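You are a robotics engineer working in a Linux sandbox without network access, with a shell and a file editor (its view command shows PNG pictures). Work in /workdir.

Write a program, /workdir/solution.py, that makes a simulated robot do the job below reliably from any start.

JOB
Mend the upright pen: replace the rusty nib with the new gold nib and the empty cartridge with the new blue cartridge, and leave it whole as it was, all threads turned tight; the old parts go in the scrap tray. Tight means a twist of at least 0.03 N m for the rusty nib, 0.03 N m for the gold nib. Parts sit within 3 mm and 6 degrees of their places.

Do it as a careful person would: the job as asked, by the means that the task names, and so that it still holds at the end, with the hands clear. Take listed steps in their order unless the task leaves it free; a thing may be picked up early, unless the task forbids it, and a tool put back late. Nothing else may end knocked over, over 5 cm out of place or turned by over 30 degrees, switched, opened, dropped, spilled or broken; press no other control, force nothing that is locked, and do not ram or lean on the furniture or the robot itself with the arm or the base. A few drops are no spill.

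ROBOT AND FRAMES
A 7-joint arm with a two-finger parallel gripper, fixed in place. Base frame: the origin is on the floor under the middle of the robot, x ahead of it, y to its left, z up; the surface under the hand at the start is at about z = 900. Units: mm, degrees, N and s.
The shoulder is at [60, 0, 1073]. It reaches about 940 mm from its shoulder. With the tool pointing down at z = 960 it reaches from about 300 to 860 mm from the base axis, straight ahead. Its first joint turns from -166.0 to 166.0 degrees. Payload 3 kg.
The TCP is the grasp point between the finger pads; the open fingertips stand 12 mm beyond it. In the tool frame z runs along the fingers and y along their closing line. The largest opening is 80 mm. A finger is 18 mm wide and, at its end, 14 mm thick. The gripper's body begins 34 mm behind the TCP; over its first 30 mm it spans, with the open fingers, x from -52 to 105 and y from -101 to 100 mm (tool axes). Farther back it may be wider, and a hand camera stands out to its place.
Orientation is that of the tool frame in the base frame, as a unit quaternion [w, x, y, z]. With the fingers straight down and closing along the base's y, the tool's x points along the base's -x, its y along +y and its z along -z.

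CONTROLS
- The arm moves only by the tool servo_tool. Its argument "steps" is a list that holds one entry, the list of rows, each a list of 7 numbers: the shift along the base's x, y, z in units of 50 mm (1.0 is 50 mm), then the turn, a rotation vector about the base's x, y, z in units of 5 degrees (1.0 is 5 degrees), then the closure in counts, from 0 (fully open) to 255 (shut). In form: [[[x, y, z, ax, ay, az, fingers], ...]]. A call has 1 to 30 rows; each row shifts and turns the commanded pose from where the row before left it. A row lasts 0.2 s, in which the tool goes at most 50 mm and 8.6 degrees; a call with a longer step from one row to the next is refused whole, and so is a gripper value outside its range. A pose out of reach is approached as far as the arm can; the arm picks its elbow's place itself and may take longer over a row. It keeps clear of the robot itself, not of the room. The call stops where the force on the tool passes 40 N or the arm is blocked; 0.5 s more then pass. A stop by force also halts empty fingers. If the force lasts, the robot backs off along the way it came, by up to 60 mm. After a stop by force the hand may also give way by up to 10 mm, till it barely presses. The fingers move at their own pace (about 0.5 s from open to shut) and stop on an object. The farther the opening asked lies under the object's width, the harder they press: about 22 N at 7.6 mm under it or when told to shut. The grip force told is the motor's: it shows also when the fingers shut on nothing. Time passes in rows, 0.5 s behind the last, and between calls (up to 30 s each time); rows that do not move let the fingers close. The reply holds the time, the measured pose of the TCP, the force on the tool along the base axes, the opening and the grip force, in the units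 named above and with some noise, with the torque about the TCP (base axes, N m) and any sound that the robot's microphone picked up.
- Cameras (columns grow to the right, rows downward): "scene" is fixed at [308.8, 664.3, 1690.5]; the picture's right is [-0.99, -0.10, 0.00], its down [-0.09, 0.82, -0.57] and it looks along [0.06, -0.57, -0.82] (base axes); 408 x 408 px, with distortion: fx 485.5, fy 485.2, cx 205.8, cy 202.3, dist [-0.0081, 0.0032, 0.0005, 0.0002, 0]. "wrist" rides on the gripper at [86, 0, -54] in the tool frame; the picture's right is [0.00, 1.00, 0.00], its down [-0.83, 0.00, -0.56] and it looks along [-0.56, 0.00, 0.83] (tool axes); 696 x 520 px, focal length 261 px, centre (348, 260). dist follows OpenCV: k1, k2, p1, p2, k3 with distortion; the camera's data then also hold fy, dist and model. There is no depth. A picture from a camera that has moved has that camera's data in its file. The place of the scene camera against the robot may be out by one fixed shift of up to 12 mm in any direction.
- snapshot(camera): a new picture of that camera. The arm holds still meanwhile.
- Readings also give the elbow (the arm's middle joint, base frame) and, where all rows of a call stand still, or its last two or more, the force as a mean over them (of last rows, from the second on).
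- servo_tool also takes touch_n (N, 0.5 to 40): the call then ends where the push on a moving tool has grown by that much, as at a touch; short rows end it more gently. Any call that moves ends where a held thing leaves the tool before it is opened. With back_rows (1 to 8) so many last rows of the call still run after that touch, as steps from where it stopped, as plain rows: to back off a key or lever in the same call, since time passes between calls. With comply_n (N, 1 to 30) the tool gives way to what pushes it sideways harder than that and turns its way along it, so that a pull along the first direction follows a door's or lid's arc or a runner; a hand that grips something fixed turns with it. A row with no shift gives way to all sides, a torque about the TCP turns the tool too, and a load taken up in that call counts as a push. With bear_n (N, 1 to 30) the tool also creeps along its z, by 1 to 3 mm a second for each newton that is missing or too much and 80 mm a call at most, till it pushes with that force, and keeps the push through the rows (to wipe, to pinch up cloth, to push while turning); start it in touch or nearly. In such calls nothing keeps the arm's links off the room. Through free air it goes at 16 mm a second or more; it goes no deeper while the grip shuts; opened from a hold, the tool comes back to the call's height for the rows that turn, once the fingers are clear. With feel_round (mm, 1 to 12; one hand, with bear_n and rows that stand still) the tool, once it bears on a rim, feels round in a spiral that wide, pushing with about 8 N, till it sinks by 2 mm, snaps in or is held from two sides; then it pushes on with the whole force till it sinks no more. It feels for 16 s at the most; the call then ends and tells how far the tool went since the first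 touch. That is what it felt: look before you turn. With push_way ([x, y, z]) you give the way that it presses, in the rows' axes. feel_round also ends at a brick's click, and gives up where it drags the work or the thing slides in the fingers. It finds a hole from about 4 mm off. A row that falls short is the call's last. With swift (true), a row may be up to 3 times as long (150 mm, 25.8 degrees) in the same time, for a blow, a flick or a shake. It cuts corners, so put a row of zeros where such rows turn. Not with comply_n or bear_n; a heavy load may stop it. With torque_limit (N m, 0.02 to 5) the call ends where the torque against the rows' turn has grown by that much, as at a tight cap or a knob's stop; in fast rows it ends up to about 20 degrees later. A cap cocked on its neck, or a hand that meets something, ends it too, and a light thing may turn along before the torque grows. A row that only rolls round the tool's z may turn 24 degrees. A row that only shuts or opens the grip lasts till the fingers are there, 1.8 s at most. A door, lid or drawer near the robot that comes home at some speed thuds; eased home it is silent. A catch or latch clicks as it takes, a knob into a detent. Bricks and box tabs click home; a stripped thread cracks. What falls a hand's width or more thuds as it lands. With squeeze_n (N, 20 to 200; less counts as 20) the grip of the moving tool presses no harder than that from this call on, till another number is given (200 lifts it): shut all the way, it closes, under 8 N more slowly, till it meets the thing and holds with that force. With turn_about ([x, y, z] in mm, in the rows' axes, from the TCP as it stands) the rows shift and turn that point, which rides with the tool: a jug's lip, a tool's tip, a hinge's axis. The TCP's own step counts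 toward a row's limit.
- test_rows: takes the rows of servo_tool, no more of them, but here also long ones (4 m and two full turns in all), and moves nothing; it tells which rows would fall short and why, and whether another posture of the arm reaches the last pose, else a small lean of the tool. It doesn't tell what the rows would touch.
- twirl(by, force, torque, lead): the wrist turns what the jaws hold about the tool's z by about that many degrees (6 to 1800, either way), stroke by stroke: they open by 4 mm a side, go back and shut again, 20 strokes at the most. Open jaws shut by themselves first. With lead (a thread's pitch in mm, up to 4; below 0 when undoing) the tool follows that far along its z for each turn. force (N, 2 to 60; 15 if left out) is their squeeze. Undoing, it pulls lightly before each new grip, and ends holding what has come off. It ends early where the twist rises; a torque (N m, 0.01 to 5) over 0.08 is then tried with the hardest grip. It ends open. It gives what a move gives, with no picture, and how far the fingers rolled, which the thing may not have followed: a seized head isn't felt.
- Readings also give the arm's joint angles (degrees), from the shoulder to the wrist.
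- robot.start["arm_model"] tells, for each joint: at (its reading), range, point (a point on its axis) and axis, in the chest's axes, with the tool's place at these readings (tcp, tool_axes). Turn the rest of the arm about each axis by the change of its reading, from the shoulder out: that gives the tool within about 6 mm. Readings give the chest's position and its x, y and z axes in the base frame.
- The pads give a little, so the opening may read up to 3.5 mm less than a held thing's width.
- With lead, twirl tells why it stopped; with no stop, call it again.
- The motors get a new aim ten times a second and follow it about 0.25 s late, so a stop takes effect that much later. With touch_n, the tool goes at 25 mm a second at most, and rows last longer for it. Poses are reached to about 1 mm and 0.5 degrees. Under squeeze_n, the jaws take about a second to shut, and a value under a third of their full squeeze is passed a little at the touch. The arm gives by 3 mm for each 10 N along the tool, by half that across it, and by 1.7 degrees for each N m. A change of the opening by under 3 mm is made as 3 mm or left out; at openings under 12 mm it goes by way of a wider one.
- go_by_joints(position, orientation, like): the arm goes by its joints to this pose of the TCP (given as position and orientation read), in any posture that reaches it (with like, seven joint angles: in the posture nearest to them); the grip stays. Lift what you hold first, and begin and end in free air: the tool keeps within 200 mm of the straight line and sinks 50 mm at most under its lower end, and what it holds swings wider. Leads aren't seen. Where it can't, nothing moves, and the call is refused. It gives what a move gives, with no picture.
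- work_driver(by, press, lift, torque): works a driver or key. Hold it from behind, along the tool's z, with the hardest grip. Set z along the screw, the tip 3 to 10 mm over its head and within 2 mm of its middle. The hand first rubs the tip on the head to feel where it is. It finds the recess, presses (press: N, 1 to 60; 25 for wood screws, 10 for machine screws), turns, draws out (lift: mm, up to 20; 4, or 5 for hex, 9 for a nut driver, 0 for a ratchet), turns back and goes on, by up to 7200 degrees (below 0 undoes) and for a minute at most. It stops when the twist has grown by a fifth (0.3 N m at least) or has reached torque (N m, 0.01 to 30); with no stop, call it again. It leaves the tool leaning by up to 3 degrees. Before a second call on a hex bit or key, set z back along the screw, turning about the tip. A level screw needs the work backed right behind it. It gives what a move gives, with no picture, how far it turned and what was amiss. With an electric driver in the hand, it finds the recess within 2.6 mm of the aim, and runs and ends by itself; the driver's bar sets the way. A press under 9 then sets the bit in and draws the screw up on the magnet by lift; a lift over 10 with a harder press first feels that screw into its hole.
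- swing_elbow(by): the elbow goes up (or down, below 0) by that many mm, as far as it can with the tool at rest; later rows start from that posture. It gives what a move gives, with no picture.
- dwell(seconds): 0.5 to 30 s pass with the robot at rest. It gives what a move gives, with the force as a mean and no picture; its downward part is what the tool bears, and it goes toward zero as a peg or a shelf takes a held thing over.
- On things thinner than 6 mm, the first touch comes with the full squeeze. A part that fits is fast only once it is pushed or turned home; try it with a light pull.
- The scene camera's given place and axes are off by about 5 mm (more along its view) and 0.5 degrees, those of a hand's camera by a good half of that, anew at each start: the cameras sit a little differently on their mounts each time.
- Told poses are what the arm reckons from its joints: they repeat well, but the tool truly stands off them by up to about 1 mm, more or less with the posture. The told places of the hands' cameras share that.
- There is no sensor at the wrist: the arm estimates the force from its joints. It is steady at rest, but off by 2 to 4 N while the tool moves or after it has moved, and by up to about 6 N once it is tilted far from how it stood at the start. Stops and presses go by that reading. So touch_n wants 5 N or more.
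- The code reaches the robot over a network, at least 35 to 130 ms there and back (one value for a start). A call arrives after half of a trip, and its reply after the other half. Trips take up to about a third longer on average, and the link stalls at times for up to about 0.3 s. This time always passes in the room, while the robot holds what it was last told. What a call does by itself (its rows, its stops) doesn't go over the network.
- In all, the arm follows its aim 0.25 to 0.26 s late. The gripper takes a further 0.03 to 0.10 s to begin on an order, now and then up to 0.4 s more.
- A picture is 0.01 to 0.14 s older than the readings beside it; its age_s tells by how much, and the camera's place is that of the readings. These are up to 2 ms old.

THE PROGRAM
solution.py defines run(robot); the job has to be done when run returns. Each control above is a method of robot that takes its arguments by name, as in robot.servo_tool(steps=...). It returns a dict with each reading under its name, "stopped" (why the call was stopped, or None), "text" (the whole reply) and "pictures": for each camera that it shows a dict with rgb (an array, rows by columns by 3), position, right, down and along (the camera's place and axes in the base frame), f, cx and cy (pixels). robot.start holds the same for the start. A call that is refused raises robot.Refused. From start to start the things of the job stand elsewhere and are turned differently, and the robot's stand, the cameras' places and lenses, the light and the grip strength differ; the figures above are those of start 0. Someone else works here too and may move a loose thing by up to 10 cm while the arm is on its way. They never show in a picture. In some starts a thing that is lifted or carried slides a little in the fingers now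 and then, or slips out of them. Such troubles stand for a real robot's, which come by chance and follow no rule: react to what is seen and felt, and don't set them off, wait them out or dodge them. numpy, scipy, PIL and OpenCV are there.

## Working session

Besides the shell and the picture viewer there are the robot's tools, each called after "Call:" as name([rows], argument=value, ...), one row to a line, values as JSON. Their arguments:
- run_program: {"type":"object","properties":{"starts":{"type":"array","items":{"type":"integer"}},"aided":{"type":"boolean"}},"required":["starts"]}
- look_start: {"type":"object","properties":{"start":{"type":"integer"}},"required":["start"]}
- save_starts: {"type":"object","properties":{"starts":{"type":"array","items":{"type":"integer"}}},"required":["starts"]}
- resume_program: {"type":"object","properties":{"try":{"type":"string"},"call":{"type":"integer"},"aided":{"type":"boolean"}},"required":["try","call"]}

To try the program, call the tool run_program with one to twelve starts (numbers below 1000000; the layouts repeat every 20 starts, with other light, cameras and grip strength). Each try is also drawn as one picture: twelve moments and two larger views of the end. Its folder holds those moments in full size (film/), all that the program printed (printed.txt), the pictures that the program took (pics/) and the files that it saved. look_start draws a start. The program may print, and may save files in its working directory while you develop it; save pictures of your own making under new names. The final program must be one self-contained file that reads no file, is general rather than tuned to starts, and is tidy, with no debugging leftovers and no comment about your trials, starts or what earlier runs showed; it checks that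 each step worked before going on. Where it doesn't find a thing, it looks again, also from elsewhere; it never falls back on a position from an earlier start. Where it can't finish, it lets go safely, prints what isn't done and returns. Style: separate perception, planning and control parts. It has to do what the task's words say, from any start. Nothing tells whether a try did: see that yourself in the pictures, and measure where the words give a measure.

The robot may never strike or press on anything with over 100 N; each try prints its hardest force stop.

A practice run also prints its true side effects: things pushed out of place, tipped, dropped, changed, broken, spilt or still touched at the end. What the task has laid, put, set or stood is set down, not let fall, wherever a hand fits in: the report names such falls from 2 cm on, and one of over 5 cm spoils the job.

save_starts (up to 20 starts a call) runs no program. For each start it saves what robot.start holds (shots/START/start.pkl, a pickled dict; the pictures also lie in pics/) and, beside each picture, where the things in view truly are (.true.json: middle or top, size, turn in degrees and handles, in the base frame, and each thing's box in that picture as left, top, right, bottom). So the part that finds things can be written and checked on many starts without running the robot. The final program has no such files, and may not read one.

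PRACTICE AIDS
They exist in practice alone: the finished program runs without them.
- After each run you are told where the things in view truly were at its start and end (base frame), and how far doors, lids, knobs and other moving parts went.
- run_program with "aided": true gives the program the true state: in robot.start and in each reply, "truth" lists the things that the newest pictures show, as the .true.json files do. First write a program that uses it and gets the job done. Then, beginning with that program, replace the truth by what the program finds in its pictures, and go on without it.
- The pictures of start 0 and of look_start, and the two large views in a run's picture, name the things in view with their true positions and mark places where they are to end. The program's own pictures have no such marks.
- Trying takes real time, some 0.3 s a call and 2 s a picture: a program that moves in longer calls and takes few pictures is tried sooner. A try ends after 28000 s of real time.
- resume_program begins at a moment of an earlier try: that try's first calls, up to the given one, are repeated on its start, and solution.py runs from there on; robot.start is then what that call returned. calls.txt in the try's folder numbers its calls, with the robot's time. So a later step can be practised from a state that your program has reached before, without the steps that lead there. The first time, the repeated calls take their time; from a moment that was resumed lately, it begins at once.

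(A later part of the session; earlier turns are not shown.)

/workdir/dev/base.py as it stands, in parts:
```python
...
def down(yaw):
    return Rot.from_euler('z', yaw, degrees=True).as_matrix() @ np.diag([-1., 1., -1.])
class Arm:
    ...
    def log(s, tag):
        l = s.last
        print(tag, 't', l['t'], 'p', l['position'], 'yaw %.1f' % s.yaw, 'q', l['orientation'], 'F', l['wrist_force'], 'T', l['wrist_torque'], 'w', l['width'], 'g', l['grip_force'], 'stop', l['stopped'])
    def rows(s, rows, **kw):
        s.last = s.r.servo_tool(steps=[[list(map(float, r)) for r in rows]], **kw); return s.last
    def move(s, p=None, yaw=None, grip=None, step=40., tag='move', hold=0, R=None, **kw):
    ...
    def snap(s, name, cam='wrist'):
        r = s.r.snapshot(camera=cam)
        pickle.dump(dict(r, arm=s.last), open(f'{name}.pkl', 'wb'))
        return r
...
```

View /tmp/a.png

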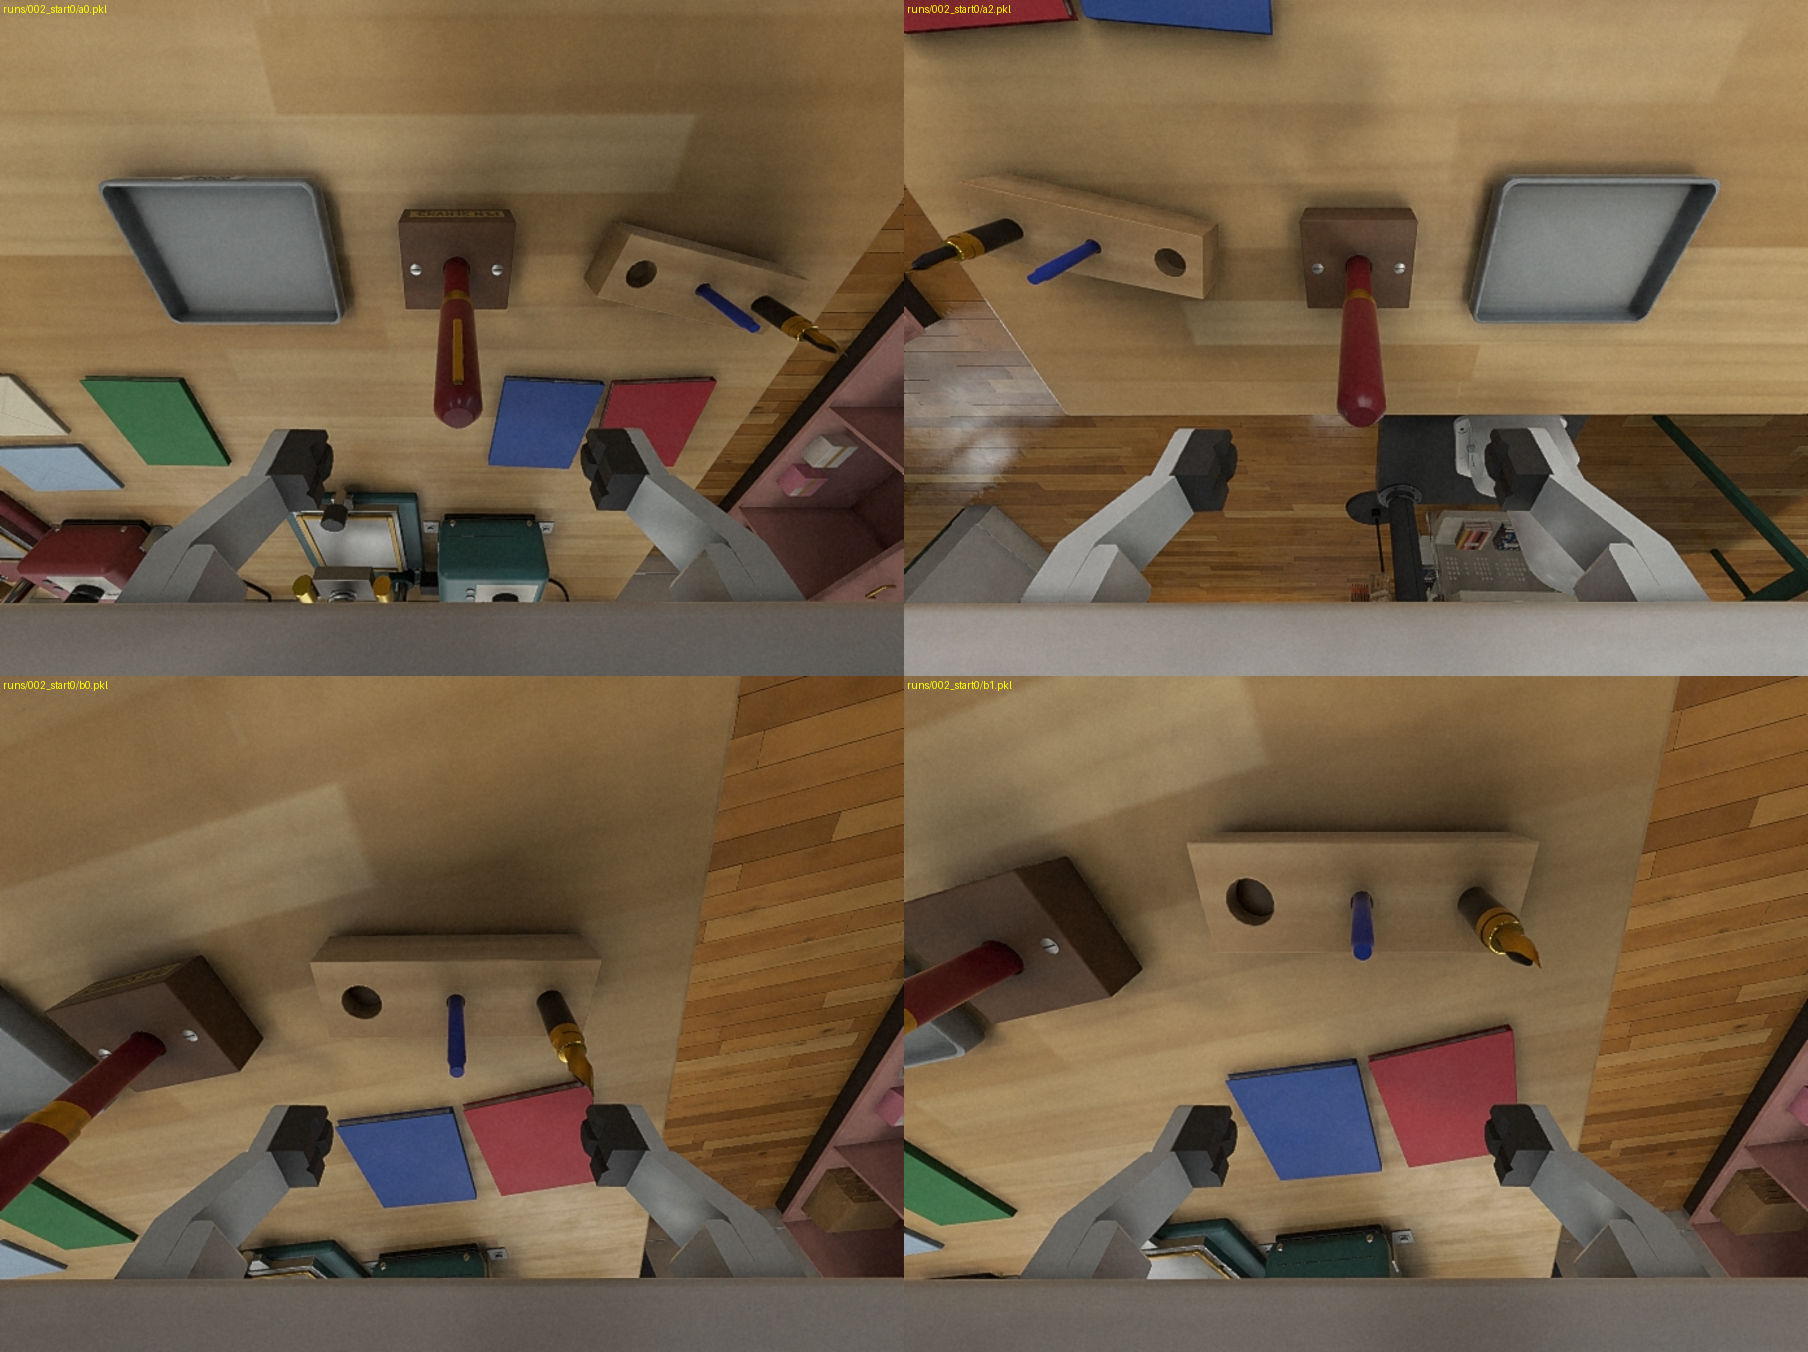

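View /tmp/b.png

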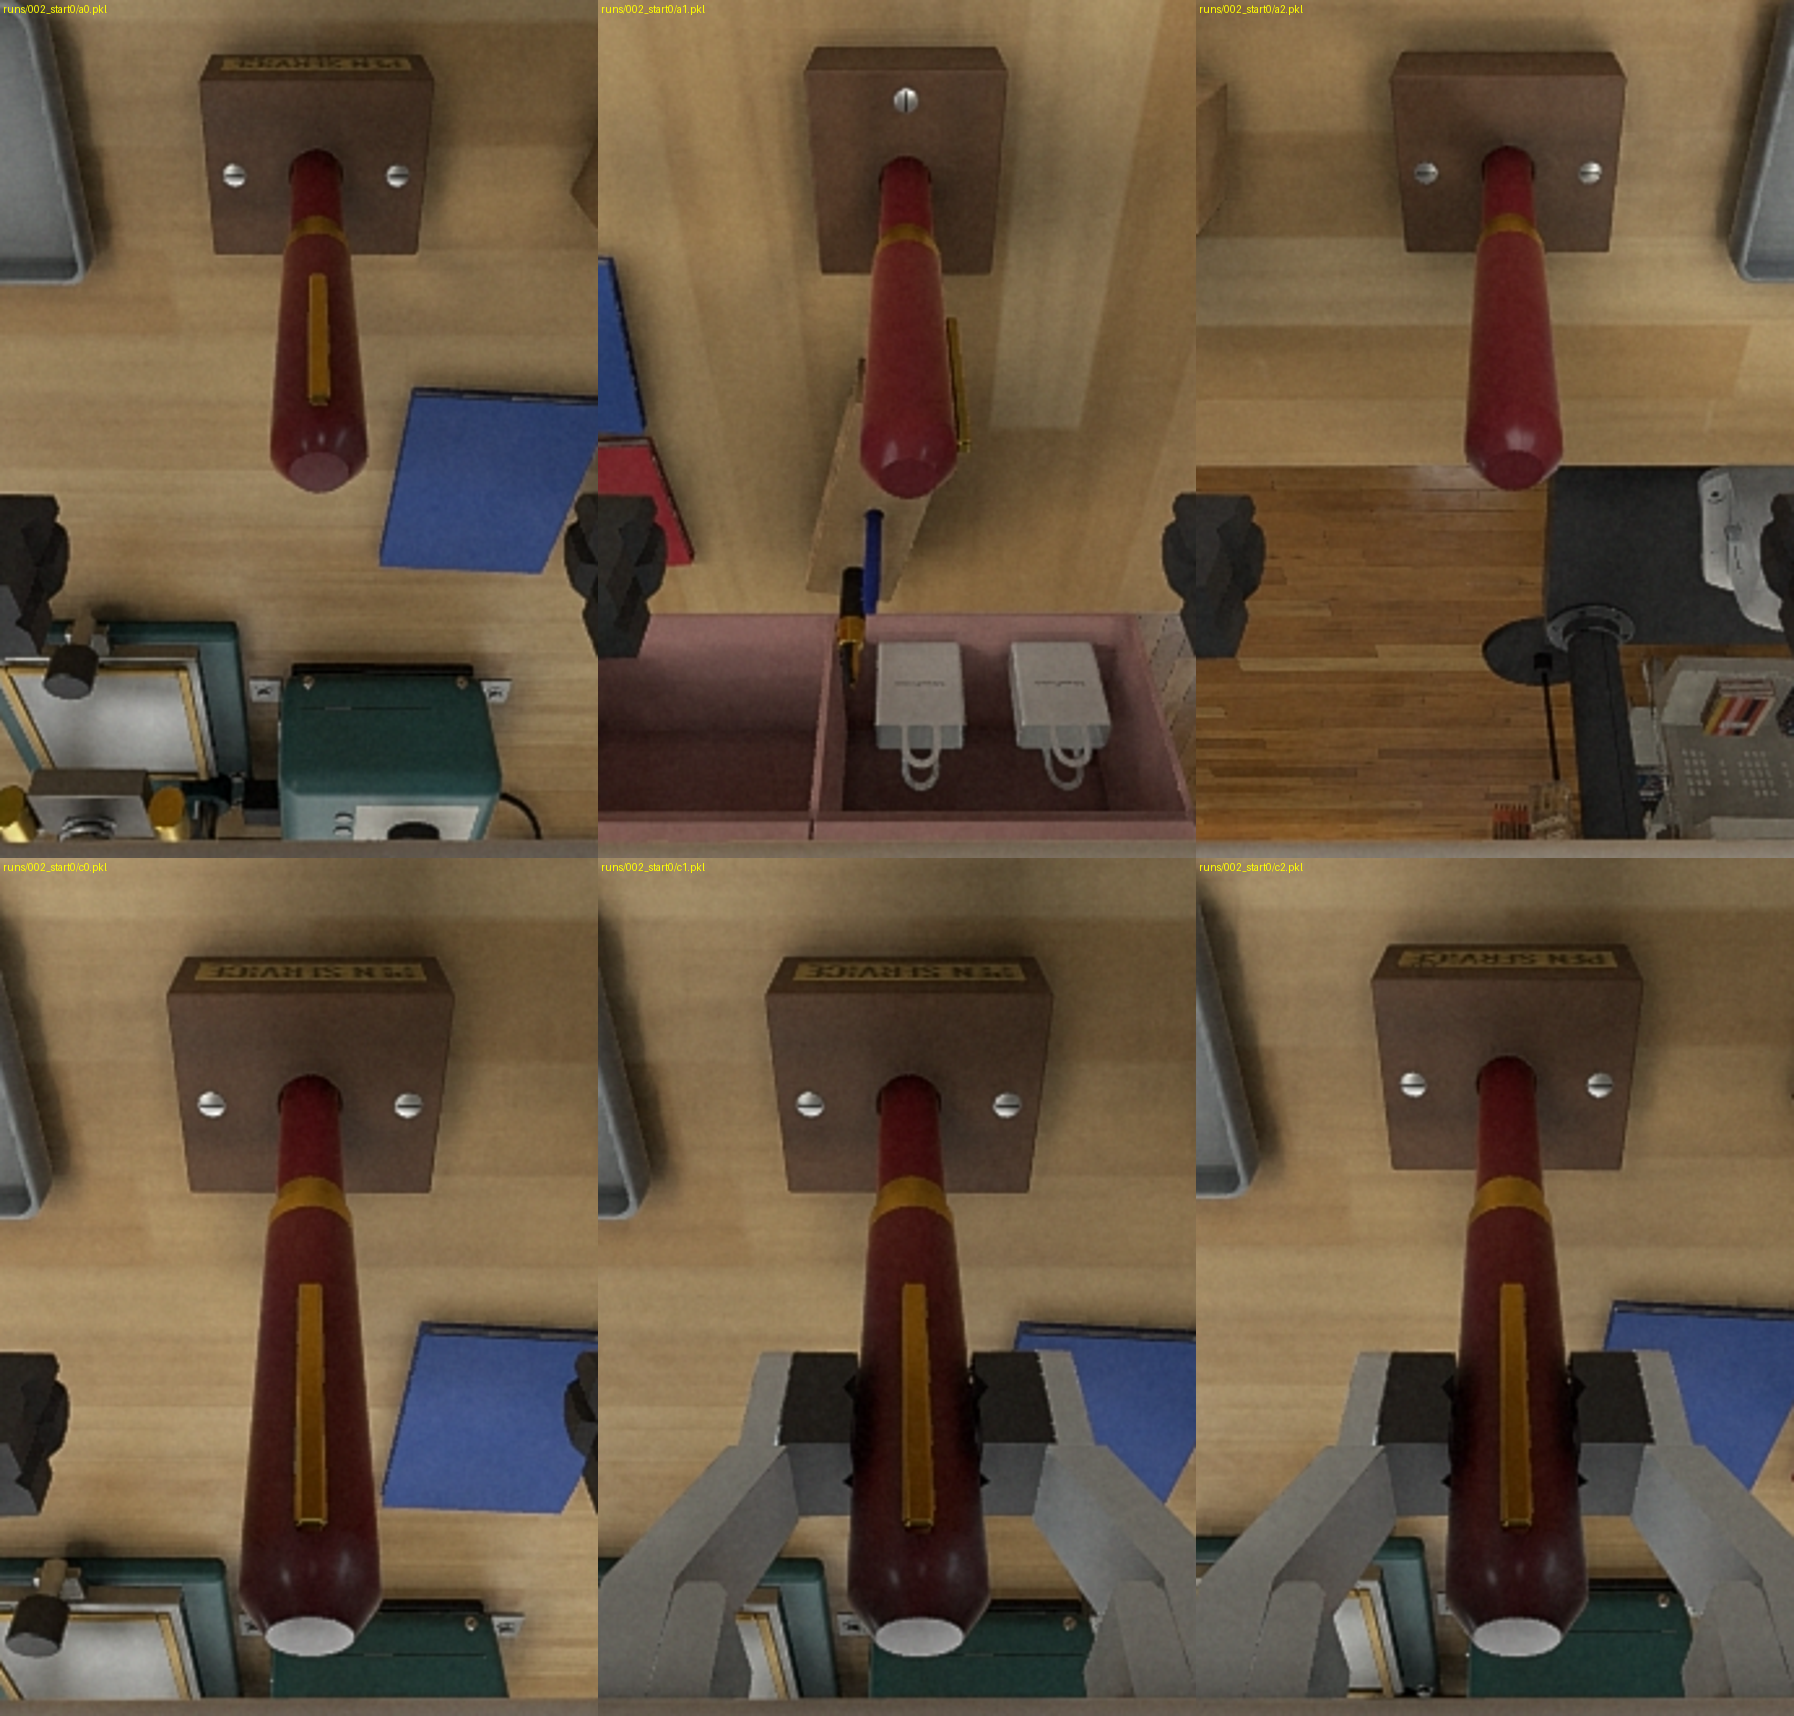

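```bash
cd /workdir; cat >> dev/base.py <<'EOF'
def show(r, names=('pen', 'nib', 'cartr', 'spares')):
    tr = r['truth']
    print('    truth:', [(t['name'], t['centre'], t.get('yaw'), t.get('tilt'), t.get('foot_top_z'), t.get('size')) for t in tr if any(n in t['name'] for n in names) and 'centre' in t and 'envel' not in t['name']])
def brief(r):
    print('    |', ' / '.join(l for l in r['text'].split('\n') if not any(l.startswith(k) for k in ('t:', 'position', 'orientation', 'wrist_', 'width', 'grip_f', 'joint a', 'elbow', 'chest'))), {k: v for k, v in r.items() if k not in ('stopped', 'text', 't', 'position', 'orientation', 'wrist_force', 'wrist_torque', 'width', 'grip_force', 'joint angles', 'elbow', "joints allow a turn about the tool's z of", 'chest position', 'chest axes', 'truth', 'pictures')})
EOF
cat dev/base.py > solution.py; cat >> solution.py <<'EOF'

def run(robot):
    a = Arm(robot); a.grip = 255
    print(robot.start.keys())
    for i in range(4):
        a.move(yaw=a.yaw + 20, hold=2); brief(a.last); show(a.snap('r%d' % i))
    for i in range(3):
        a.last = robot.twirl(by=-180, force=15, lead=-1.5); a.log('twirl'); brief(a.last); show(a.snap('t%d' % i))
EOF
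```

```text
(no output)
```

Call:
resume_program(try="002_start0", call=18, aided=true)

```text
start 0: the program ran to its end; ended at 72 s after 14 calls; force stops 0; side effects: pen cap is still touched; picture: runs/003_start0/film.png
truly, at the start (base frame, mm): blue cartridge middle [434.0, 422.0, 941.0], turned -104.0 degrees; gold nib middle [445.0, 466.0, 957.0], turned -104.0 degrees; pen cap middle [419.0, 260.0, 1017.0], turned -90.0 degrees; scrap tray top [420.0, 110.0, 904.0], turned -90.0 degrees; hot foil press lever middle [793.0, 23.0, 1222.0], turned to -0.0 degrees (shut 0.0, open 65.0); blank jotter middle [600.0, -35.0, 903.0], turned -91.0 degrees; hot foil press ram middle [805.0, 130.0, 1086.0], slid to -0.0 (shut 0.0, open 36.0); scrap tray middle [420.0, 110.0, 909.0], turned -90.0 degrees; hot foil press die middle [805.0, 130.0, 969.0], slid to -0.0 (shut 0.0, open 18.0); padded envelope middle [575.0, -195.0, 903.0], turned -88.0 degrees; padded envelope middle [675.0, -195.0, 903.0], turned -87.0 degrees; hot foil press table middle [798.0, 130.0, 921.0], slid to 0.0 (shut 0.0, open 130.0); pen barrel middle [420.0, 260.0, 943.0], turned -90.0 degrees; wax melter power switch middle [833.0, -197.0, 976.0], turned to -45.0 degrees (shut -45.0, open 45.0); blank jotter middle [600.0, 345.0, 903.0], turned -94.0 degrees; hot foil press power switch middle [820.0, 320.0, 986.0], turned to -45.0 degrees (shut -45.0, open 45.0)
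truly, at the end (base frame, mm): blue cartridge middle [434.0, 422.0, 941.0], turned -104.0 degrees; gold nib middle [445.0, 466.0, 957.0], turned -104.0 degrees; pen cap middle [420.0, 260.0, 1023.0], turned 140.0 degrees; scrap tray top [420.0, 110.0, 904.0], turned -90.0 degrees; pen barrel middle [419.0, 260.0, 949.0], turned 140.0 degrees; scrap tray middle [420.0, 110.0, 909.0], turned -90.0 degrees; spares block middle [434.0, 422.0, 915.0], turned -104.0 degrees; blank jotter middle [600.0, 345.0, 903.0], turned -94.0 degrees; blank jotter middle [600.0, 450.0, 903.0], turned -87.0 degrees; maker bench drawer one middle [447.0, 235.0, 750.0], slid to 0.0 (shut 0.0, open 331.0); blank jotter middle [600.0, -35.0, 903.0], turned -91.0 degrees; hot foil press die middle [805.0, 130.0, 969.0], slid to -0.0 (shut 0.0, open 18.0); hot foil press table middle [798.0, 130.0, 921.0], slid to 0.0 (shut 0.0, open 130.0); maker bench drawer two middle [447.0, 235.0, 604.0], slid to 0.0 (shut 0.0, open 331.0)
truly, parts that move: hot foil press lever turns from 0 (shut) to 65 (open) degrees: -0 at the start, -0 to -0 on the way, -0 at the end; hot foil press ram slides from 0 (shut) to 36 (open) mm: -0 at the start, -0 to -0 on the way, -0 at the end; hot foil press die slides from 0 (shut) to 18 (open) mm: -0 at the start, -0 to -0 on the way, -0 at the end; hot foil press table slides from 0 (shut) to 130 (open) mm: 0 at the start, 0 to 0 on the way, 0 at the end; wax melter power switch turns from -45 (shut) to 45 (open) degrees: -45 at the start, -45 to -45 on the way, -45 at the end; hot foil press power switch turns from -45 (shut) to 45 (open) degrees: -45 at the start, -45 to -45 on the way, -45 at the end; maker bench drawer one slides from 0 (shut) to 331 (open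) mm: 0 at the start, 0 to 0 on the way, 0 at the end; maker bench drawer two slides from 0 (shut) to 331 (open) mm: 0 at the start, 0 to 0 on the way, 0 at the end
 [17.0, 20.0, 74.0]), ('pen barrel', [420.0, 260.0, 943.0], -10.0, 0, [906.0, 980.0], [15.0, 15.0, 74.0]), ('spares block', [434.0, 422.0, 915.0], -104.0, 0, [900.0, 930.0], [130.0, 44.0, 30.0])]
twirl t 39.3 p [420.2, 261.0, 1035.3] yaw -129.8 q [0.0, 0.906, 0.424, 0.002] F [0.0, -0.1, -1.1] T [-0.03, -0.07, 0.02] w 17.2 g 21.8 stop it has come off its thread and is still held
    | fingers rolled: -150.0 / strokes: 2 / stopped: it has come off its thread and is still held {'fingers rolled': -150.0, 'strokes': 2}
    truth: [('blue cartridge', [434.0, 422.0, 941.0], -104.0, 0, [905.0, 977.0], [7.0, 7.0, 72.0]), ('gold nib', [445.0, 466.0, 957.0], -104.0, 0, [925.0, 990.0], [13.0, 13.0, 65.0]), ('pen cap', [421.0, 262.0, 1022.0], 140.0, 0, [985.0, 1059.0], [17.0, 20.0, 74.0]), ('pen barrel', [420.0, 261.0, 948.0], 140.0, 0, [911.0, 985.0], [15.0, 15.0, 74.0]), ('spares block', [434.0, 422.0, 915.0], -104.0, 0, [900.0, 930.0], [130.0, 44.0, 30.0])]
twirl t 55.6 p [419.8, 259.9, 1040.8] yaw -129.6 q [-0.001, 0.905, 0.426, 0.003] F [-0.5, -0.1, -0.8] T [0.01, -0.13, -0.04] w 17.2 g 21.9 stop it has come off its thread and is still held
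    | fingers rolled: -180.0 / strokes: 2 / stopped: it has come off its thread and is still held {'fingers rolled': -180.0, 'strokes': 2}
    truth: [('blue cartridge', [434.0, 422.0, 941.0], -104.0, 0, [905.0, 977.0], [7.0, 7.0, 72.0]), ('gold nib', [445.0, 466.0, 957.0], -104.0, 0, [925.0, 990.0], [13.0, 13.0, 65.0]), ('pen cap', [419.0, 259.0, 1023.0], -40.0, 0, [986.0, 1060.0], [17.0, 20.0, 74.0]), ('pen barrel', [419.0, 260.0, 948.0], -40.0, 0, [911.0, 985.0], [15.0, 15.0, 74.0]), ('spares block', [434.0, 422.0, 915.0], -104.0, 0, [900.0, 930.0], [130.0, 44.0, 30.0])]
twirl t 71.7 p [420.1, 259.7, 1046.8] yaw -129.6 q [0.003, 0.905, 0.426, 0.004] F [-0.8, -0.2, 0.2] T [-0.03, -0.2, -0.08] w 17.2 g 21.2 stop it has come off its thread and is still held
    | fingers rolled: -180.0 / strokes: 2 / stopped: it has come off its thread and is still held {'fingers rolled': -180.0, 'strokes': 2}
    truth: [('blue cartridge', [434.0, 422.0, 941.0], -104.0, 0, [905.0, 977.0], [7.0, 7.0, 72.0]), ('gold nib', [445.0, 466.0, 957.0], -104.0, 0, [925.0, 990.0], [13.0, 13.0, 65.0]), ('pen cap', [420.0, 260.0, 1023.0], 140.0, 0, [986.0, 1060.0], [17.0, 20.0, 74.0]), ('pen barrel', [419.0, 260.0, 949.0], 140.0, 0, [912.0, 986.0], [15.0, 15.0, 74.0]), ('spares block', [434.0, 422.0, 915.0], -104.0, 0, [900.0, 930.0], [130.0, 44.0, 30.0])]
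```

```bash
cd /workdir; cut -c1-420 runs/003_start0/printed.txt | head -20; cat dev/base.py > solution.py; cat >> solution.py <<'EOF'

def run(robot):
    a = Arm(robot); a.grip = 255
    def step(d, tag, n=1, rot=(0,0,0), **kw):
        a.rows([list(np.array(d) / 50 / n) + list(np.array(rot) / 5 / n) + [255]] * n + [[0] * 6 + [255]] * 2, **kw); a.log(tag); brief(a.last)
    for i in range(8):
        step([0, 0, -1], 'down')
    show(a.snap('d0'))
    for i in range(4):
        step([0, 0, 0], 'turn', n=2, rot=(0, 0, 10))
    show(a.snap('d1'))
    for i in range(8):
        step([0, 0, 1.5], 'up')
    show(a.snap('d2'))
EOF
```

```text
dict_keys(['stopped', 'text', 't', 'position', 'orientation', 'wrist_force', 'mean force', 'wrist_torque', 'width', 'grip_force', 'joint angles', 'elbow', "joints allow a turn about the tool's z of", 'chest position', 'chest axes', 'truth', 'pictures', 'arm_model'])
move t 25.9 p [420.3, 261.3, 1029.9] yaw 20.0 q [0.0, -0.174, 0.985, -0.001] F [0.9, -0.4, 1.0] T [0.0, -0.05, 0.12] w 17.2 g 22.3 stop None
    | mean force: [0.94, -0.62, 1.13] / joints allow a turn about the tool's z of: [110.0, -230.0] {'mean force': [0.94, -0.62, 1.13]}
    truth: [('blue cartridge', [434.0, 422.0, 941.0], -104.0, 0, [905.0, 977.0], [7.0, 7.0, 72.0]), ('gold nib', [445.0, 466.0, 957.0], -104.0, 0, [925.0, 990.0], [13.0, 13.0, 65.0]), ('pen cap', [419.0, 260.0, 1017.0], -70.0, 0, [980.0, 1054.0], [17.0, 20.0, 74.0]), ('pen barrel', [420.0, 260.0, 943.0], -70.0, 0, [906.0, 980.0], [15.0, 15.0, 74.0]), ('spares block', [434.0, 422.0, 915.0], -104.0, 0, [900.0, 930.0], 
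move t 27.6 p [420.5, 261.1, 1029.9] yaw 40.0 q [0.0, -0.342, 0.94, -0.001] F [0.8, -0.5, 1.0] T [0.04, -0.03, 0.07] w 17.2 g 22.4 stop None
    | mean force: [0.81, -0.62, 1.11] / joints allow a turn about the tool's z of: [130.0, -210.0] {'mean force': [0.81, -0.62, 1.11]}
    truth: [('blue cartridge', [434.0, 422.0, 941.0], -104.0, 0, [905.0, 977.0], [7.0, 7.0, 72.0]), ('gold nib', [445.0, 466.0, 957.0], -104.0, 0, [925.0, 990.0], [13.0, 13.0, 65.0]), ('pen cap', [419.0, 260.0, 1017.0], -50.0, 0, [980.0, 1054.0], [17.0, 20.0, 74.0]), ('pen barrel', [420.0, 260.0, 943.0], -50.0, 0, [906.0, 980.0], [15.0, 15.0, 74.0]), ('spares block', [434.0, 422.0, 915.0], -104.0, 0, [900.0, 930.0], 
move t 29.4 p [420.8, 261.1, 1029.9] yaw 60.1 q [-0.002, -0.501, 0.866, 0.002] F [0.3, -0.2, 0.7] T [-0.05, 0.02, 0.1] w 17.2 g 22.1 stop None
    | mean force: [0.29, -0.22, 0.73] / joints allow a turn about the tool's z of: [150.0, -190.0] {'mean force': [0.29, -0.22, 0.73]}
    truth: [('blue cartridge', [434.0, 422.0, 941.0], -104.0, 0, [905.0, 977.0], [7.0, 7.0, 72.0]), ('gold nib', [445.0, 466.0, 957.0], -104.0, 0, [925.0, 990.0], [13.0, 13.0, 65.0]), ('pen cap', [420.0, 260.0, 1017.0], -30.0, 0, [980.0, 1054.0], [17.0, 20.0, 74.0]), ('pen barrel', [420.0, 261.0, 943.0], -30.0, 0, [906.0, 980.0], [15.0, 15.0, 74.0]), ('spares block', [434.0, 422.0, 915.0], -104.0, 0, [900.0, 930.0], 
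move t 31.1 p [420.8, 261.0, 1029.9] yaw 80.3 q [-0.001, -0.645, 0.764, 0.001] F [0.7, -0.3, -0.5] T [0.01, 0.03, 0.1] w 17.2 g 22.1 stop None
    | mean force: [0.63, -0.41, -0.37] / joints allow a turn about the tool's z of: [170.0, -170.0] {'mean force': [0.63, -0.41, -0.37]}
    truth: [('blue cartridge', [434.0, 422.0, 941.0], -104.0, 0, [905.0, 977.0], [7.0, 7.0, 72.0]), ('gold nib', [445.0, 466.0, 957.0], -104.0, 0, [925.0, 990.0], [13.0, 13.0, 65.0]), ('pen cap', [420.0, 259.0, 1017.0], -10.0, 0, [980.0, 1054.0], [17.0, 20.0, 74.0]), ('pen barrel', [420.0, 260.0, 943.0], -10.0, 0, [906.0, 980.0], [15.0, 15.0, 74.0]), ('spares block', [434.0, 422.0, 915.0], -104.0, 0, [900.0, 930.0], 
twirl t 39.3 p [420.2, 261.0, 1035.3] yaw -129.8 q [0.0, 0.906, 0.424, 0.002] F [0.0, -0.1, -1.1] T [-0.03, -0.07, 0.02] w 17.2 g 21.8 stop it has come off its thread and is still held
    | fingers rolled: -150.0 / strokes: 2 / stopped: it has come off its thread and is still held {'fingers rolled': -150.0, 'strokes': 2}
    truth: [('blue cartridge', [434.0, 422.0, 941.0], -104.0, 0, [905.0, 977.0], [7.0, 7.0, 72.0]), ('gold nib', [445.0, 466.0, 957.0], -104.0, 0, [925.0, 990.0], [13.0, 13.0, 65.0]), ('pen cap', [421.0, 262.0, 1022.0], 140.0, 0, [985.0, 1059.0], [17.0, 20.0, 74.0]), ('pen barrel', [420.0, 261.0, 948.0], 140.0, 0, [911.0, 985.0], [15.0, 15.0, 74.0]), ('spares block', [434.0, 422.0, 915.0], -104.0, 0, [900.0, 930.0], 
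twirl t 55.6 p [419.8, 259.9, 1040.8] yaw -129.6 q [-0.001, 0.905, 0.426, 0.003] F [-0.5, -0.1, -0.8] T [0.01, -0.13, -0.04] w 17.2 g 21.9 stop it has come off its thread and is still held
    | fingers rolled: -180.0 / strokes: 2 / stopped: it has come off its thread and is still held {'fingers rolled': -180.0, 'strokes': 2}
    truth: [('blue cartridge', [434.0, 422.0, 941.0], -104.0, 0, [905.0, 977.0], [7.0, 7.0, 72.0]), ('gold nib', [445.0, 466.0, 957.0], -104.0, 0, [925.0, 990.0], [13.0, 13.0, 65.0]), ('pen cap', [419.0, 259.0, 1023.0], -40.0, 0, [986.0, 1060.0], [17.0, 20.0, 74.0]), ('pen barrel', [419.0, 260.0, 948.0], -40.0, 0, [911.0, 985.0], [15.0, 15.0, 74.0]), ('spares block', [434.0, 422.0, 915.0], -104.0, 0, [900.0, 930.0], 
twirl t 71.7 p [420.1, 259.7, 1046.8] yaw -129.6 q [0.003, 0.905, 0.426, 0.004] F [-0.8, -0.2, 0.2] T [-0.03, -0.2, -0.08] w 17.2 g 21.2 stop it has come off its thread and is still held
```

Call:
resume_program(try="002_start0", call=18, aided=true)

```text
start 0: the program ran to its end; ended at 50 s after 23 calls; force stops 0; side effects: pen cap is still touched; picture: runs/004_start0/film.png
truly, at the start (base frame, mm): blue cartridge middle [434.0, 422.0, 941.0], turned -104.0 degrees; gold nib middle [445.0, 466.0, 957.0], turned -104.0 degrees; pen cap middle [419.0, 260.0, 1017.0], turned -90.0 degrees; scrap tray top [420.0, 110.0, 904.0], turned -90.0 degrees; hot foil press lever middle [793.0, 23.0, 1222.0], turned to -0.0 degrees (shut 0.0, open 65.0); blank jotter middle [600.0, -35.0, 903.0], turned -91.0 degrees; hot foil press ram middle [805.0, 130.0, 1086.0], slid to -0.0 (shut 0.0, open 36.0); scrap tray middle [420.0, 110.0, 909.0], turned -90.0 degrees; hot foil press die middle [805.0, 130.0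, 969.0], slid to -0.0 (shut 0.0, open 18.0); padded envelope middle [575.0, -195.0, 903.0], turned -88.0 degrees; padded envelope middle [675.0, -195.0, 903.0], turned -87.0 degrees; hot foil press table middle [798.0, 130.0, 921.0], slid to 0.0 (shut 0.0, open 130.0); pen barrel middle [420.0, 260.0, 943.0], turned -90.0 degrees; wax melter power switch middle [833.0, -197.0, 976.0], turned to -45.0 degrees (shut -45.0, open 45.0); blank jotter middle [600.0, 345.0, 903.0], turned -94.0 degrees; hot foil press power switch middle [820.0, 320.0, 986.0], turned to -45.0 degrees (shut -45.0, open 45.0)
truly, at the end (base frame, mm): blue cartridge middle [434.0, 422.0, 941.0], turned -104.0 degrees; gold nib middle [445.0, 466.0, 957.0], turned -104.0 degrees; pen cap middle [419.0, 260.0, 1021.0], turned -50.0 degrees; scrap tray top [420.0, 110.0, 904.0], turned -90.0 degrees; pen barrel middle [420.0, 260.0, 947.0], turned -50.0 degrees; scrap tray middle [420.0, 110.0, 909.0], turned -90.0 degrees; spares block middle [434.0, 422.0, 915.0], turned -104.0 degrees; blank jotter middle [600.0, 345.0, 903.0], turned -94.0 degrees; maker bench drawer one middle [447.0, 235.0, 750.0], slid to 0.0 (shut 0.0, open 331.0); blank jotter middle [600.0, 450.0, 903.0], turned -87.0 degrees; blank jotter middle [600.0, -35.0, 903.0], turned -91.0 degrees; hot foil press ram middle [805.0, 130.0, 1086.0], slid to -0.0 (shut 0.0, open 36.0); hot foil press die middle [805.0, 130.0, 969.0], slid to -0.0 (shut 0.0, open 18.0); hot foil press table middle [798.0, 130.0, 921.0], slid to 0.0 (shut 0.0, open 130.0); maker bench drawer two middle [447.0, 235.0, 604.0], slid to 0.0 (shut 0.0, open 331.0)
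truly, parts that move: hot foil press lever turns from 0 (shut) to 65 (open) degrees: -0 at the start, -0 to -0 on the way, -0 at the end; hot foil press ram slides from 0 (shut) to 36 (open) mm: -0 at the start, -0 to -0 on the way, -0 at the end; hot foil press die slides from 0 (shut) to 18 (open) mm: -0 at the start, -0 to -0 on the way, -0 at the end; hot foil press table slides from 0 (shut) to 130 (open) mm: 0 at the start, 0 to 0 on the way, 0 at the end; wax melter power switch turns from -45 (shut) to 45 (open) degrees: -45 at the start, -45 to -45 on the way, -45 at the end; hot foil press power switch turns from -45 (shut) to 45 (open) degrees: -45 at the start, -45 to -45 on the way, -45 at the end; maker bench drawer one slides from 0 (shut) to 331 (open) mm: 0 at the start, 0 to 0 on the way, 0 at the end; maker bench drawer two slides from 0 (shut) to 331 (open) mm: 0 at the start, 0 to 0 on the way, 0 at the end
 force: [-0.07, -1.7, 14.7] / joints allow a turn about the tool's z of: [130.0, -210.0] {'mean force': [-0.07, -1.7, 14.7]}
up t 42.2 p [421.2, 261.6, 1030.0] yaw 40.1 q [0.005, -0.343, 0.939, 0.0] F [0.5, -1.3, 10.5] T [0.06, -0.2, 0.12] w 17.2 g 22.2 stop None
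    | mean force: [0.57, -1.34, 10.55] / joints allow a turn about the tool's z of: [130.0, -210.0] {'mean force': [0.57, -1.34, 10.55]}
up t 43.4 p [421.1, 261.1, 1029.8] yaw 40.1 q [0.005, -0.343, 0.939, 0.0] F [1.2, -0.7, 6.4] T [0.2, -0.29, 0.03] w 17.2 g 21.9 stop None
    | mean force: [1.1, -0.46, 6.97] / joints allow a turn about the tool's z of: [130.0, -210.0] {'mean force': [1.1, -0.46, 6.97]}
up t 44.6 p [421.3, 261.2, 1029.8] yaw 40.1 q [0.003, -0.343, 0.939, 0.0] F [1.2, -1.2, 4.5] T [0.14, -0.27, 0.05] w 17.2 g 22.1 stop None
    | mean force: [0.44, -1.26, 4.74] / joints allow a turn about the tool's z of: [130.0, -210.0] {'mean force': [0.44, -1.26, 4.74]}
up t 45.8 p [421.3, 261.3, 1029.8] yaw 40.1 q [0.002, -0.343, 0.939, -0.001] F [0.4, -1.3, 2.9] T [0.15, -0.2, 0.12] w 17.2 g 21.8 stop None
    | mean force: [0.45, -1.24, 2.89] / joints allow a turn about the tool's z of: [130.0, -210.0] {'mean force': [0.45, -1.24, 2.89]}
up t 47.0 p [420.2, 261.2, 1030.8] yaw 40.1 q [0.002, -0.343, 0.939, -0.001] F [0.9, -1.2, 0.5] T [0.19, -0.12, 0.09] w 17.2 g 22.0 stop None
    | mean force: [0.9, -1.06, 0.42] / joints allow a turn about the tool's z of: [130.0, -210.0] {'mean force': [0.9, -1.06, 0.42]}
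up t 48.2 p [420.5, 261.3, 1032.6] yaw 40.1 q [0.001, -0.343, 0.939, -0.001] F [0.3, -0.7, -0.3] T [0.16, -0.07, 0.01] w 17.2 g 21.7 stop None
    | mean force: [0.28, -0.82, -0.29] / joints allow a turn about the tool's z of: [130.0, -210.0] {'mean force': [0.28, -0.82, -0.29]}
up t 49.4 p [420.6, 261.2, 1033.6] yaw 40.1 q [0.001, -0.343, 0.939, -0.001] F [0.1, -0.8, -0.3] T [0.13, -0.09, -0.02] w 17.2 g 21.9 stop None
    | mean force: [0.04, -0.67, -0.39] / joints allow a turn about the tool's z of: [130.0, -210.0] {'mean force': [0.04, -0.67, -0.39]}
    truth: [('blue cartridge', [434.0, 422.0, 941.0], -104.0, 0, [905.0, 977.0], [7.0, 7.0, 72.0]), ('gold nib', [445.0, 466.0, 957.0], -104.0, 0, [925.0, 990.0], [13.0, 13.0, 65.0]), ('pen cap', [419.0, 260.0, 1021.0], -50.0, 1, [984.0, 1058.0], [17.0, 20.0, 74.0]), ('pen barrel', [420.0, 260.0, 947.0], -50.0, 1, [910.0, 984.0], [15.0, 15.0, 74.0]), ('spares block', [434.0, 422.0, 915.0], -104.0, 0, [900.0, 930.0], [130.0, 44.0, 30.0])]
```

```bash
cd /workdir; cut -c1-520 runs/004_start0/printed.txt
```

```text
down t 25.5 p [420.4, 261.2, 1029.9] yaw 0.1 q [0.0, -0.001, 1.0, -0.001] F [0.7, -0.5, 4.6] T [-0.01, 0.0, 0.15] w 17.2 g 22.2 stop None
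    | mean force: [0.65, -0.6, 4.57] / joints allow a turn about the tool's z of: [90.0, -250.0] {'mean force': [0.65, -0.6, 4.57]}
down t 26.7 p [420.5, 261.3, 1029.9] yaw 0.1 q [0.0, -0.001, 1.0, -0.001] F [0.4, -0.8, 6.9] T [-0.02, 0.05, 0.15] w 17.2 g 22.2 stop None
    | mean force: [0.36, -0.78, 6.83] / joints allow a turn about the tool's z of: [90.0, -250.0] {'mean force': [0.36, -0.78, 6.83]}
down t 27.9 p [420.8, 261.4, 1029.9] yaw 0.1 q [0.0, -0.001, 1.0, -0.001] F [0.2, -0.8, 8.8] T [-0.04, 0.06, 0.15] w 17.2 g 22.3 stop None
    | mean force: [0.0, -1.02, 8.95] / joints allow a turn about the tool's z of: [90.0, -250.0] {'mean force': [0.0, -1.02, 8.95]}
down t 29.1 p [421.2, 261.3, 1030.1] yaw 0.1 q [0.0, -0.001, 1.0, -0.001] F [-0.1, -1.0, 9.6] T [-0.04, -0.07, 0.15] w 17.2 g 21.7 stop None
    | mean force: [-0.49, -1.21, 10.93] / joints allow a turn about the tool's z of: [90.0, -250.0] {'mean force': [-0.49, -1.21, 10.93]}
down t 30.3 p [421.0, 261.4, 1030.1] yaw 0.1 q [0.002, -0.001, 1.0, -0.001] F [-0.1, -1.0, 12.2] T [-0.08, -0.14, 0.0] w 17.2 g 21.7 stop None
    | mean force: [0.0, -1.2, 12.29] / joints allow a turn about the tool's z of: [90.0, -250.0] {'mean force': [0.0, -1.2, 12.29]}
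down t 31.5 p [420.9, 261.4, 1030.1] yaw 0.1 q [0.002, -0.001, 1.0, -0.001] F [-0.1, -1.4, 14.1] T [-0.08, -0.12, 0.04] w 17.2 g 21.9 stop None
    | mean force: [-0.05, -1.38, 14.26] / joints allow a turn about the tool's z of: [90.0, -250.0] {'mean force': [-0.05, -1.38, 14.26]}
down t 32.7 p [421.5, 261.6, 1030.1] yaw 0.1 q [0.001, -0.001, 1.0, -0.001] F [-1.6, -2.0, 16.5] T [-0.07, -0.01, 0.04] w 17.2 g 22.1 stop None
    | mean force: [-1.8, -2.1, 16.48] / joints allow a turn about the tool's z of: [90.0, -250.0] {'mean force': [-1.8, -2.1, 16.48]}
down t 33.9 p [421.5, 261.4, 1030.0] yaw 0.1 q [0.003, -0.001, 1.0, 0.0] F [-0.9, -1.7, 18.3] T [0.0, -0.06, 0.02] w 17.2 g 21.8 stop None
    | mean force: [-0.93, -1.37, 18.13] / joints allow a turn about the tool's z of: [90.0, -250.0] {'mean force': [-0.93, -1.37, 18.13]}
    truth: [('blue cartridge', [434.0, 422.0, 941.0], -104.0, 0, [905.0, 977.0], [7.0, 7.0, 72.0]), ('gold nib', [445.0, 466.0, 957.0], -104.0, 0, [925.0, 990.0], [13.0, 13.0, 65.0]), ('pen cap', [420.0, 261.0, 1017.0], -90.0, 1, [980.0, 1054.0], [17.0, 20.0, 74.0]), ('pen barrel', [420.0, 261.0, 943.0], -90.0, 1, [906.0, 980.0], [15.0, 15.0, 74.0]), ('spares block', [434.0, 422.0, 915.0], -104.0, 0, [900.0, 930.0], [130.0, 44.0, 30.0])]
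turn t 35.5 p [421.7, 261.5, 1030.1] yaw 9.9 q [0.002, -0.086, 0.996, -0.001] F [-0.3, -1.4, 16.3] T [-0.1, 0.01, 0.15] w 17.2 g 21.7 stop None
    | mean force: [-0.33, -1.15, 16.38] / joints allow a turn about the tool's z of: [100.0, -240.0] {'mean force': [-0.33, -1.15, 16.38]}
turn t 36.9 p [421.6, 261.8, 1030.1] yaw 20.0 q [0.004, -0.174, 0.985, 0.0] F [-0.3, -2.0, 16.9] T [-0.14, 0.05, 0.04] w 17.2 g 21.5 stop None
    | mean force: [-0.39, -2.1, 16.88] / joints allow a turn about the tool's z of: [110.0, -230.0] {'mean force': [-0.39, -2.1, 16.88]}
turn t 38.3 p [421.4, 261.5, 1030.1] yaw 30.0 q [0.004, -0.259, 0.966, -0.001] F [0.5, -0.2, 17.2] T [-0.04, 0.13, 0.06] w 17.2 g 22.4 stop None
    | mean force: [0.37, -0.52, 17.28] / joints allow a turn about the tool's z of: [120.0, -220.0] {'mean force': [0.37, -0.52, 17.28]}
turn t 39.7 p [421.4, 261.3, 1030.0] yaw 40.1 q [0.004, -0.343, 0.939, 0.001] F [0.0, -1.4, 15.7] T [0.03, -0.06, 0.05] w 17.2 g 21.8 stop None
    | mean force: [-0.33, -1.34, 17.03] / joints allow a turn about the tool's z of: [130.0, -210.0] {'mean force': [-0.33, -1.34, 17.03]}
    truth: [('blue cartridge', [434.0, 422.0, 941.0], -104.0, 0, [905.0, 977.0], [7.0, 7.0, 72.0]), ('gold nib', [445.0, 466.0, 957.0], -104.0, 0, [925.0, 990.0], [13.0, 13.0, 65.0]), ('pen cap', [420.0, 260.0, 1017.0], -50.0, 1, [980.0, 1054.0], [17.0, 20.0, 74.0]), ('pen barrel', [421.0, 260.0, 943.0], -50.0, 1, [906.0, 980.0], [15.0, 15.0, 74.0]), ('spares block', [434.0, 422.0, 915.0], -104.0, 0, [900.0, 930.0], [130.0, 44.0, 30.0])]
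up t 41.0 p [421.4, 261.5, 1030.0] yaw 40.1 q [0.005, -0.343, 0.939, 0.0] F [0.0, -1.7, 14.8] T [0.04, -0.12, 0.09] w 17.2 g 21.9 stop None
    | mean force: [-0.07, -1.7, 14.7] / joints allow a turn about the tool's z of: [130.0, -210.0] {'mean force': [-0.07, -1.7, 14.7]}
up t 42.2 p [421.2, 261.6, 1030.0] yaw 40.1 q [0.005, -0.343, 0.939, 0.0] F [0.5, -1.3, 10.5] T [0.06, -0.2, 0.12] w 17.2 g 22.2 stop None
    | mean force: [0.57, -1.34, 10.55] / joints allow a turn about the tool's z of: [130.0, -210.0] {'mean force': [0.57, -1.34, 10.55]}
up t 43.4 p [421.1, 261.1, 1029.8] yaw 40.1 q [0.005, -0.343, 0.939, 0.0] F [1.2, -0.7, 6.4] T [0.2, -0.29, 0.03] w 17.2 g 21.9 stop None
    | mean force: [1.1, -0.46, 6.97] / joints allow a turn about the tool's z of: [130.0, -210.0] {'mean force': [1.1, -0.46, 6.97]}
up t 44.6 p [421.3, 261.2, 1029.8] yaw 40.1 q [0.003, -0.343, 0.939, 0.0] F [1.2, -1.2, 4.5] T [0.14, -0.27, 0.05] w 17.2 g 22.1 stop None
    | mean force: [0.44, -1.26, 4.74] / joints allow a turn about the tool's z of: [130.0, -210.0] {'mean force': [0.44, -1.26, 4.74]}
up t 45.8 p [421.3, 261.3, 1029.8] yaw 40.1 q [0.002, -0.343, 0.939, -0.001] F [0.4, -1.3, 2.9] T [0.15, -0.2, 0.12] w 17.2 g 21.8 stop None
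    | mean force: [0.45, -1.24, 2.89] / joints allow a turn about the tool's z of: [130.0, -210.0] {'mean force': [0.45, -1.24, 2.89]}
up t 47.0 p [420.2, 261.2, 1030.8] yaw 40.1 q [0.002, -0.343, 0.939, -0.001] F [0.9, -1.2, 0.5] T [0.19, -0.12, 0.09] w 17.2 g 22.0 stop None
    | mean force: [0.9, -1.06, 0.42] / joints allow a turn about the tool's z of: [130.0, -210.0] {'mean force': [0.9, -1.06, 0.42]}
up t 48.2 p [420.5, 261.3, 1032.6] yaw 40.1 q [0.001, -0.343, 0.939, -0.001] F [0.3, -0.7, -0.3] T [0.16, -0.07, 0.01] w 17.2 g 21.7 stop None
    | mean force: [0.28, -0.82, -0.29] / joints allow a turn about the tool's z of: [130.0, -210.0] {'mean force': [0.28, -0.82, -0.29]}
up t 49.4 p [420.6, 261.2, 1033.6] yaw 40.1 q [0.001, -0.343, 0.939, -0.001] F [0.1, -0.8, -0.3] T [0.13, -0.09, -0.02] w 17.2 g 21.9 stop None
    | mean force: [0.04, -0.67, -0.39] / joints allow a turn about the tool's z of: [130.0, -210.0] {'mean force': [0.04, -0.67, -0.39]}
    truth: [('blue cartridge', [434.0, 422.0, 941.0], -104.0, 0, [905.0, 977.0], [7.0, 7.0, 72.0]), ('gold nib', [445.0, 466.0, 957.0], -104.0, 0, [925.0, 990.0], [13.0, 13.0, 65.0]), ('pen cap', [419.0, 260.0, 1021.0], -50.0, 1, [984.0, 1058.0], [17.0, 20.0, 74.0]), ('pen barrel', [420.0, 260.0, 947.0], -50.0, 1, [910.0, 984.0], [15.0, 15.0, 74.0]), ('spares block', [434.0, 422.0, 915.0], -104.0, 0, [900.0, 930.0], [130.0, 44.0, 30.0])]
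```

```bash
cd /workdir; cat dev/base.py > solution.py; cat >> solution.py <<'EOF'

def run(robot):
    a = Arm(robot); a.grip = 255
    p0 = a.p
    a.move(p0 + [0, 0, 45], step=5, hold=2); show(a.snap('e0')); a.snap('e0s', 'scene')
    a.move(p0 + [70, 0, 45], step=20, hold=2); 
    a.move(p0 + [80, 0, 0], step=20, hold=2); show(a.snap('e1')); a.snap('e1s', 'scene')
    a.move(p0 + [80, 0, 45], step=20, hold=2)
    R = Rot.from_euler('y', 30, degrees=True).as_matrix() @ down(0)
    a.move(p0 + [130, 0, 0], R=R, step=20, hold=2); show(a.snap('e2')); a.snap('e2s', 'scene')
    R = Rot.from_euler('y', -30, degrees=True).as_matrix() @ down(0)
    a.move(p0 + [130, 0, 40], R=down(0), step=20, hold=2)
    a.move(p0 + [70, 0, 0], R=R, step=20, hold=2); show(a.snap('e3')); a.snap('e3s', 'scene')
EOF
```

```text
(no output)
```

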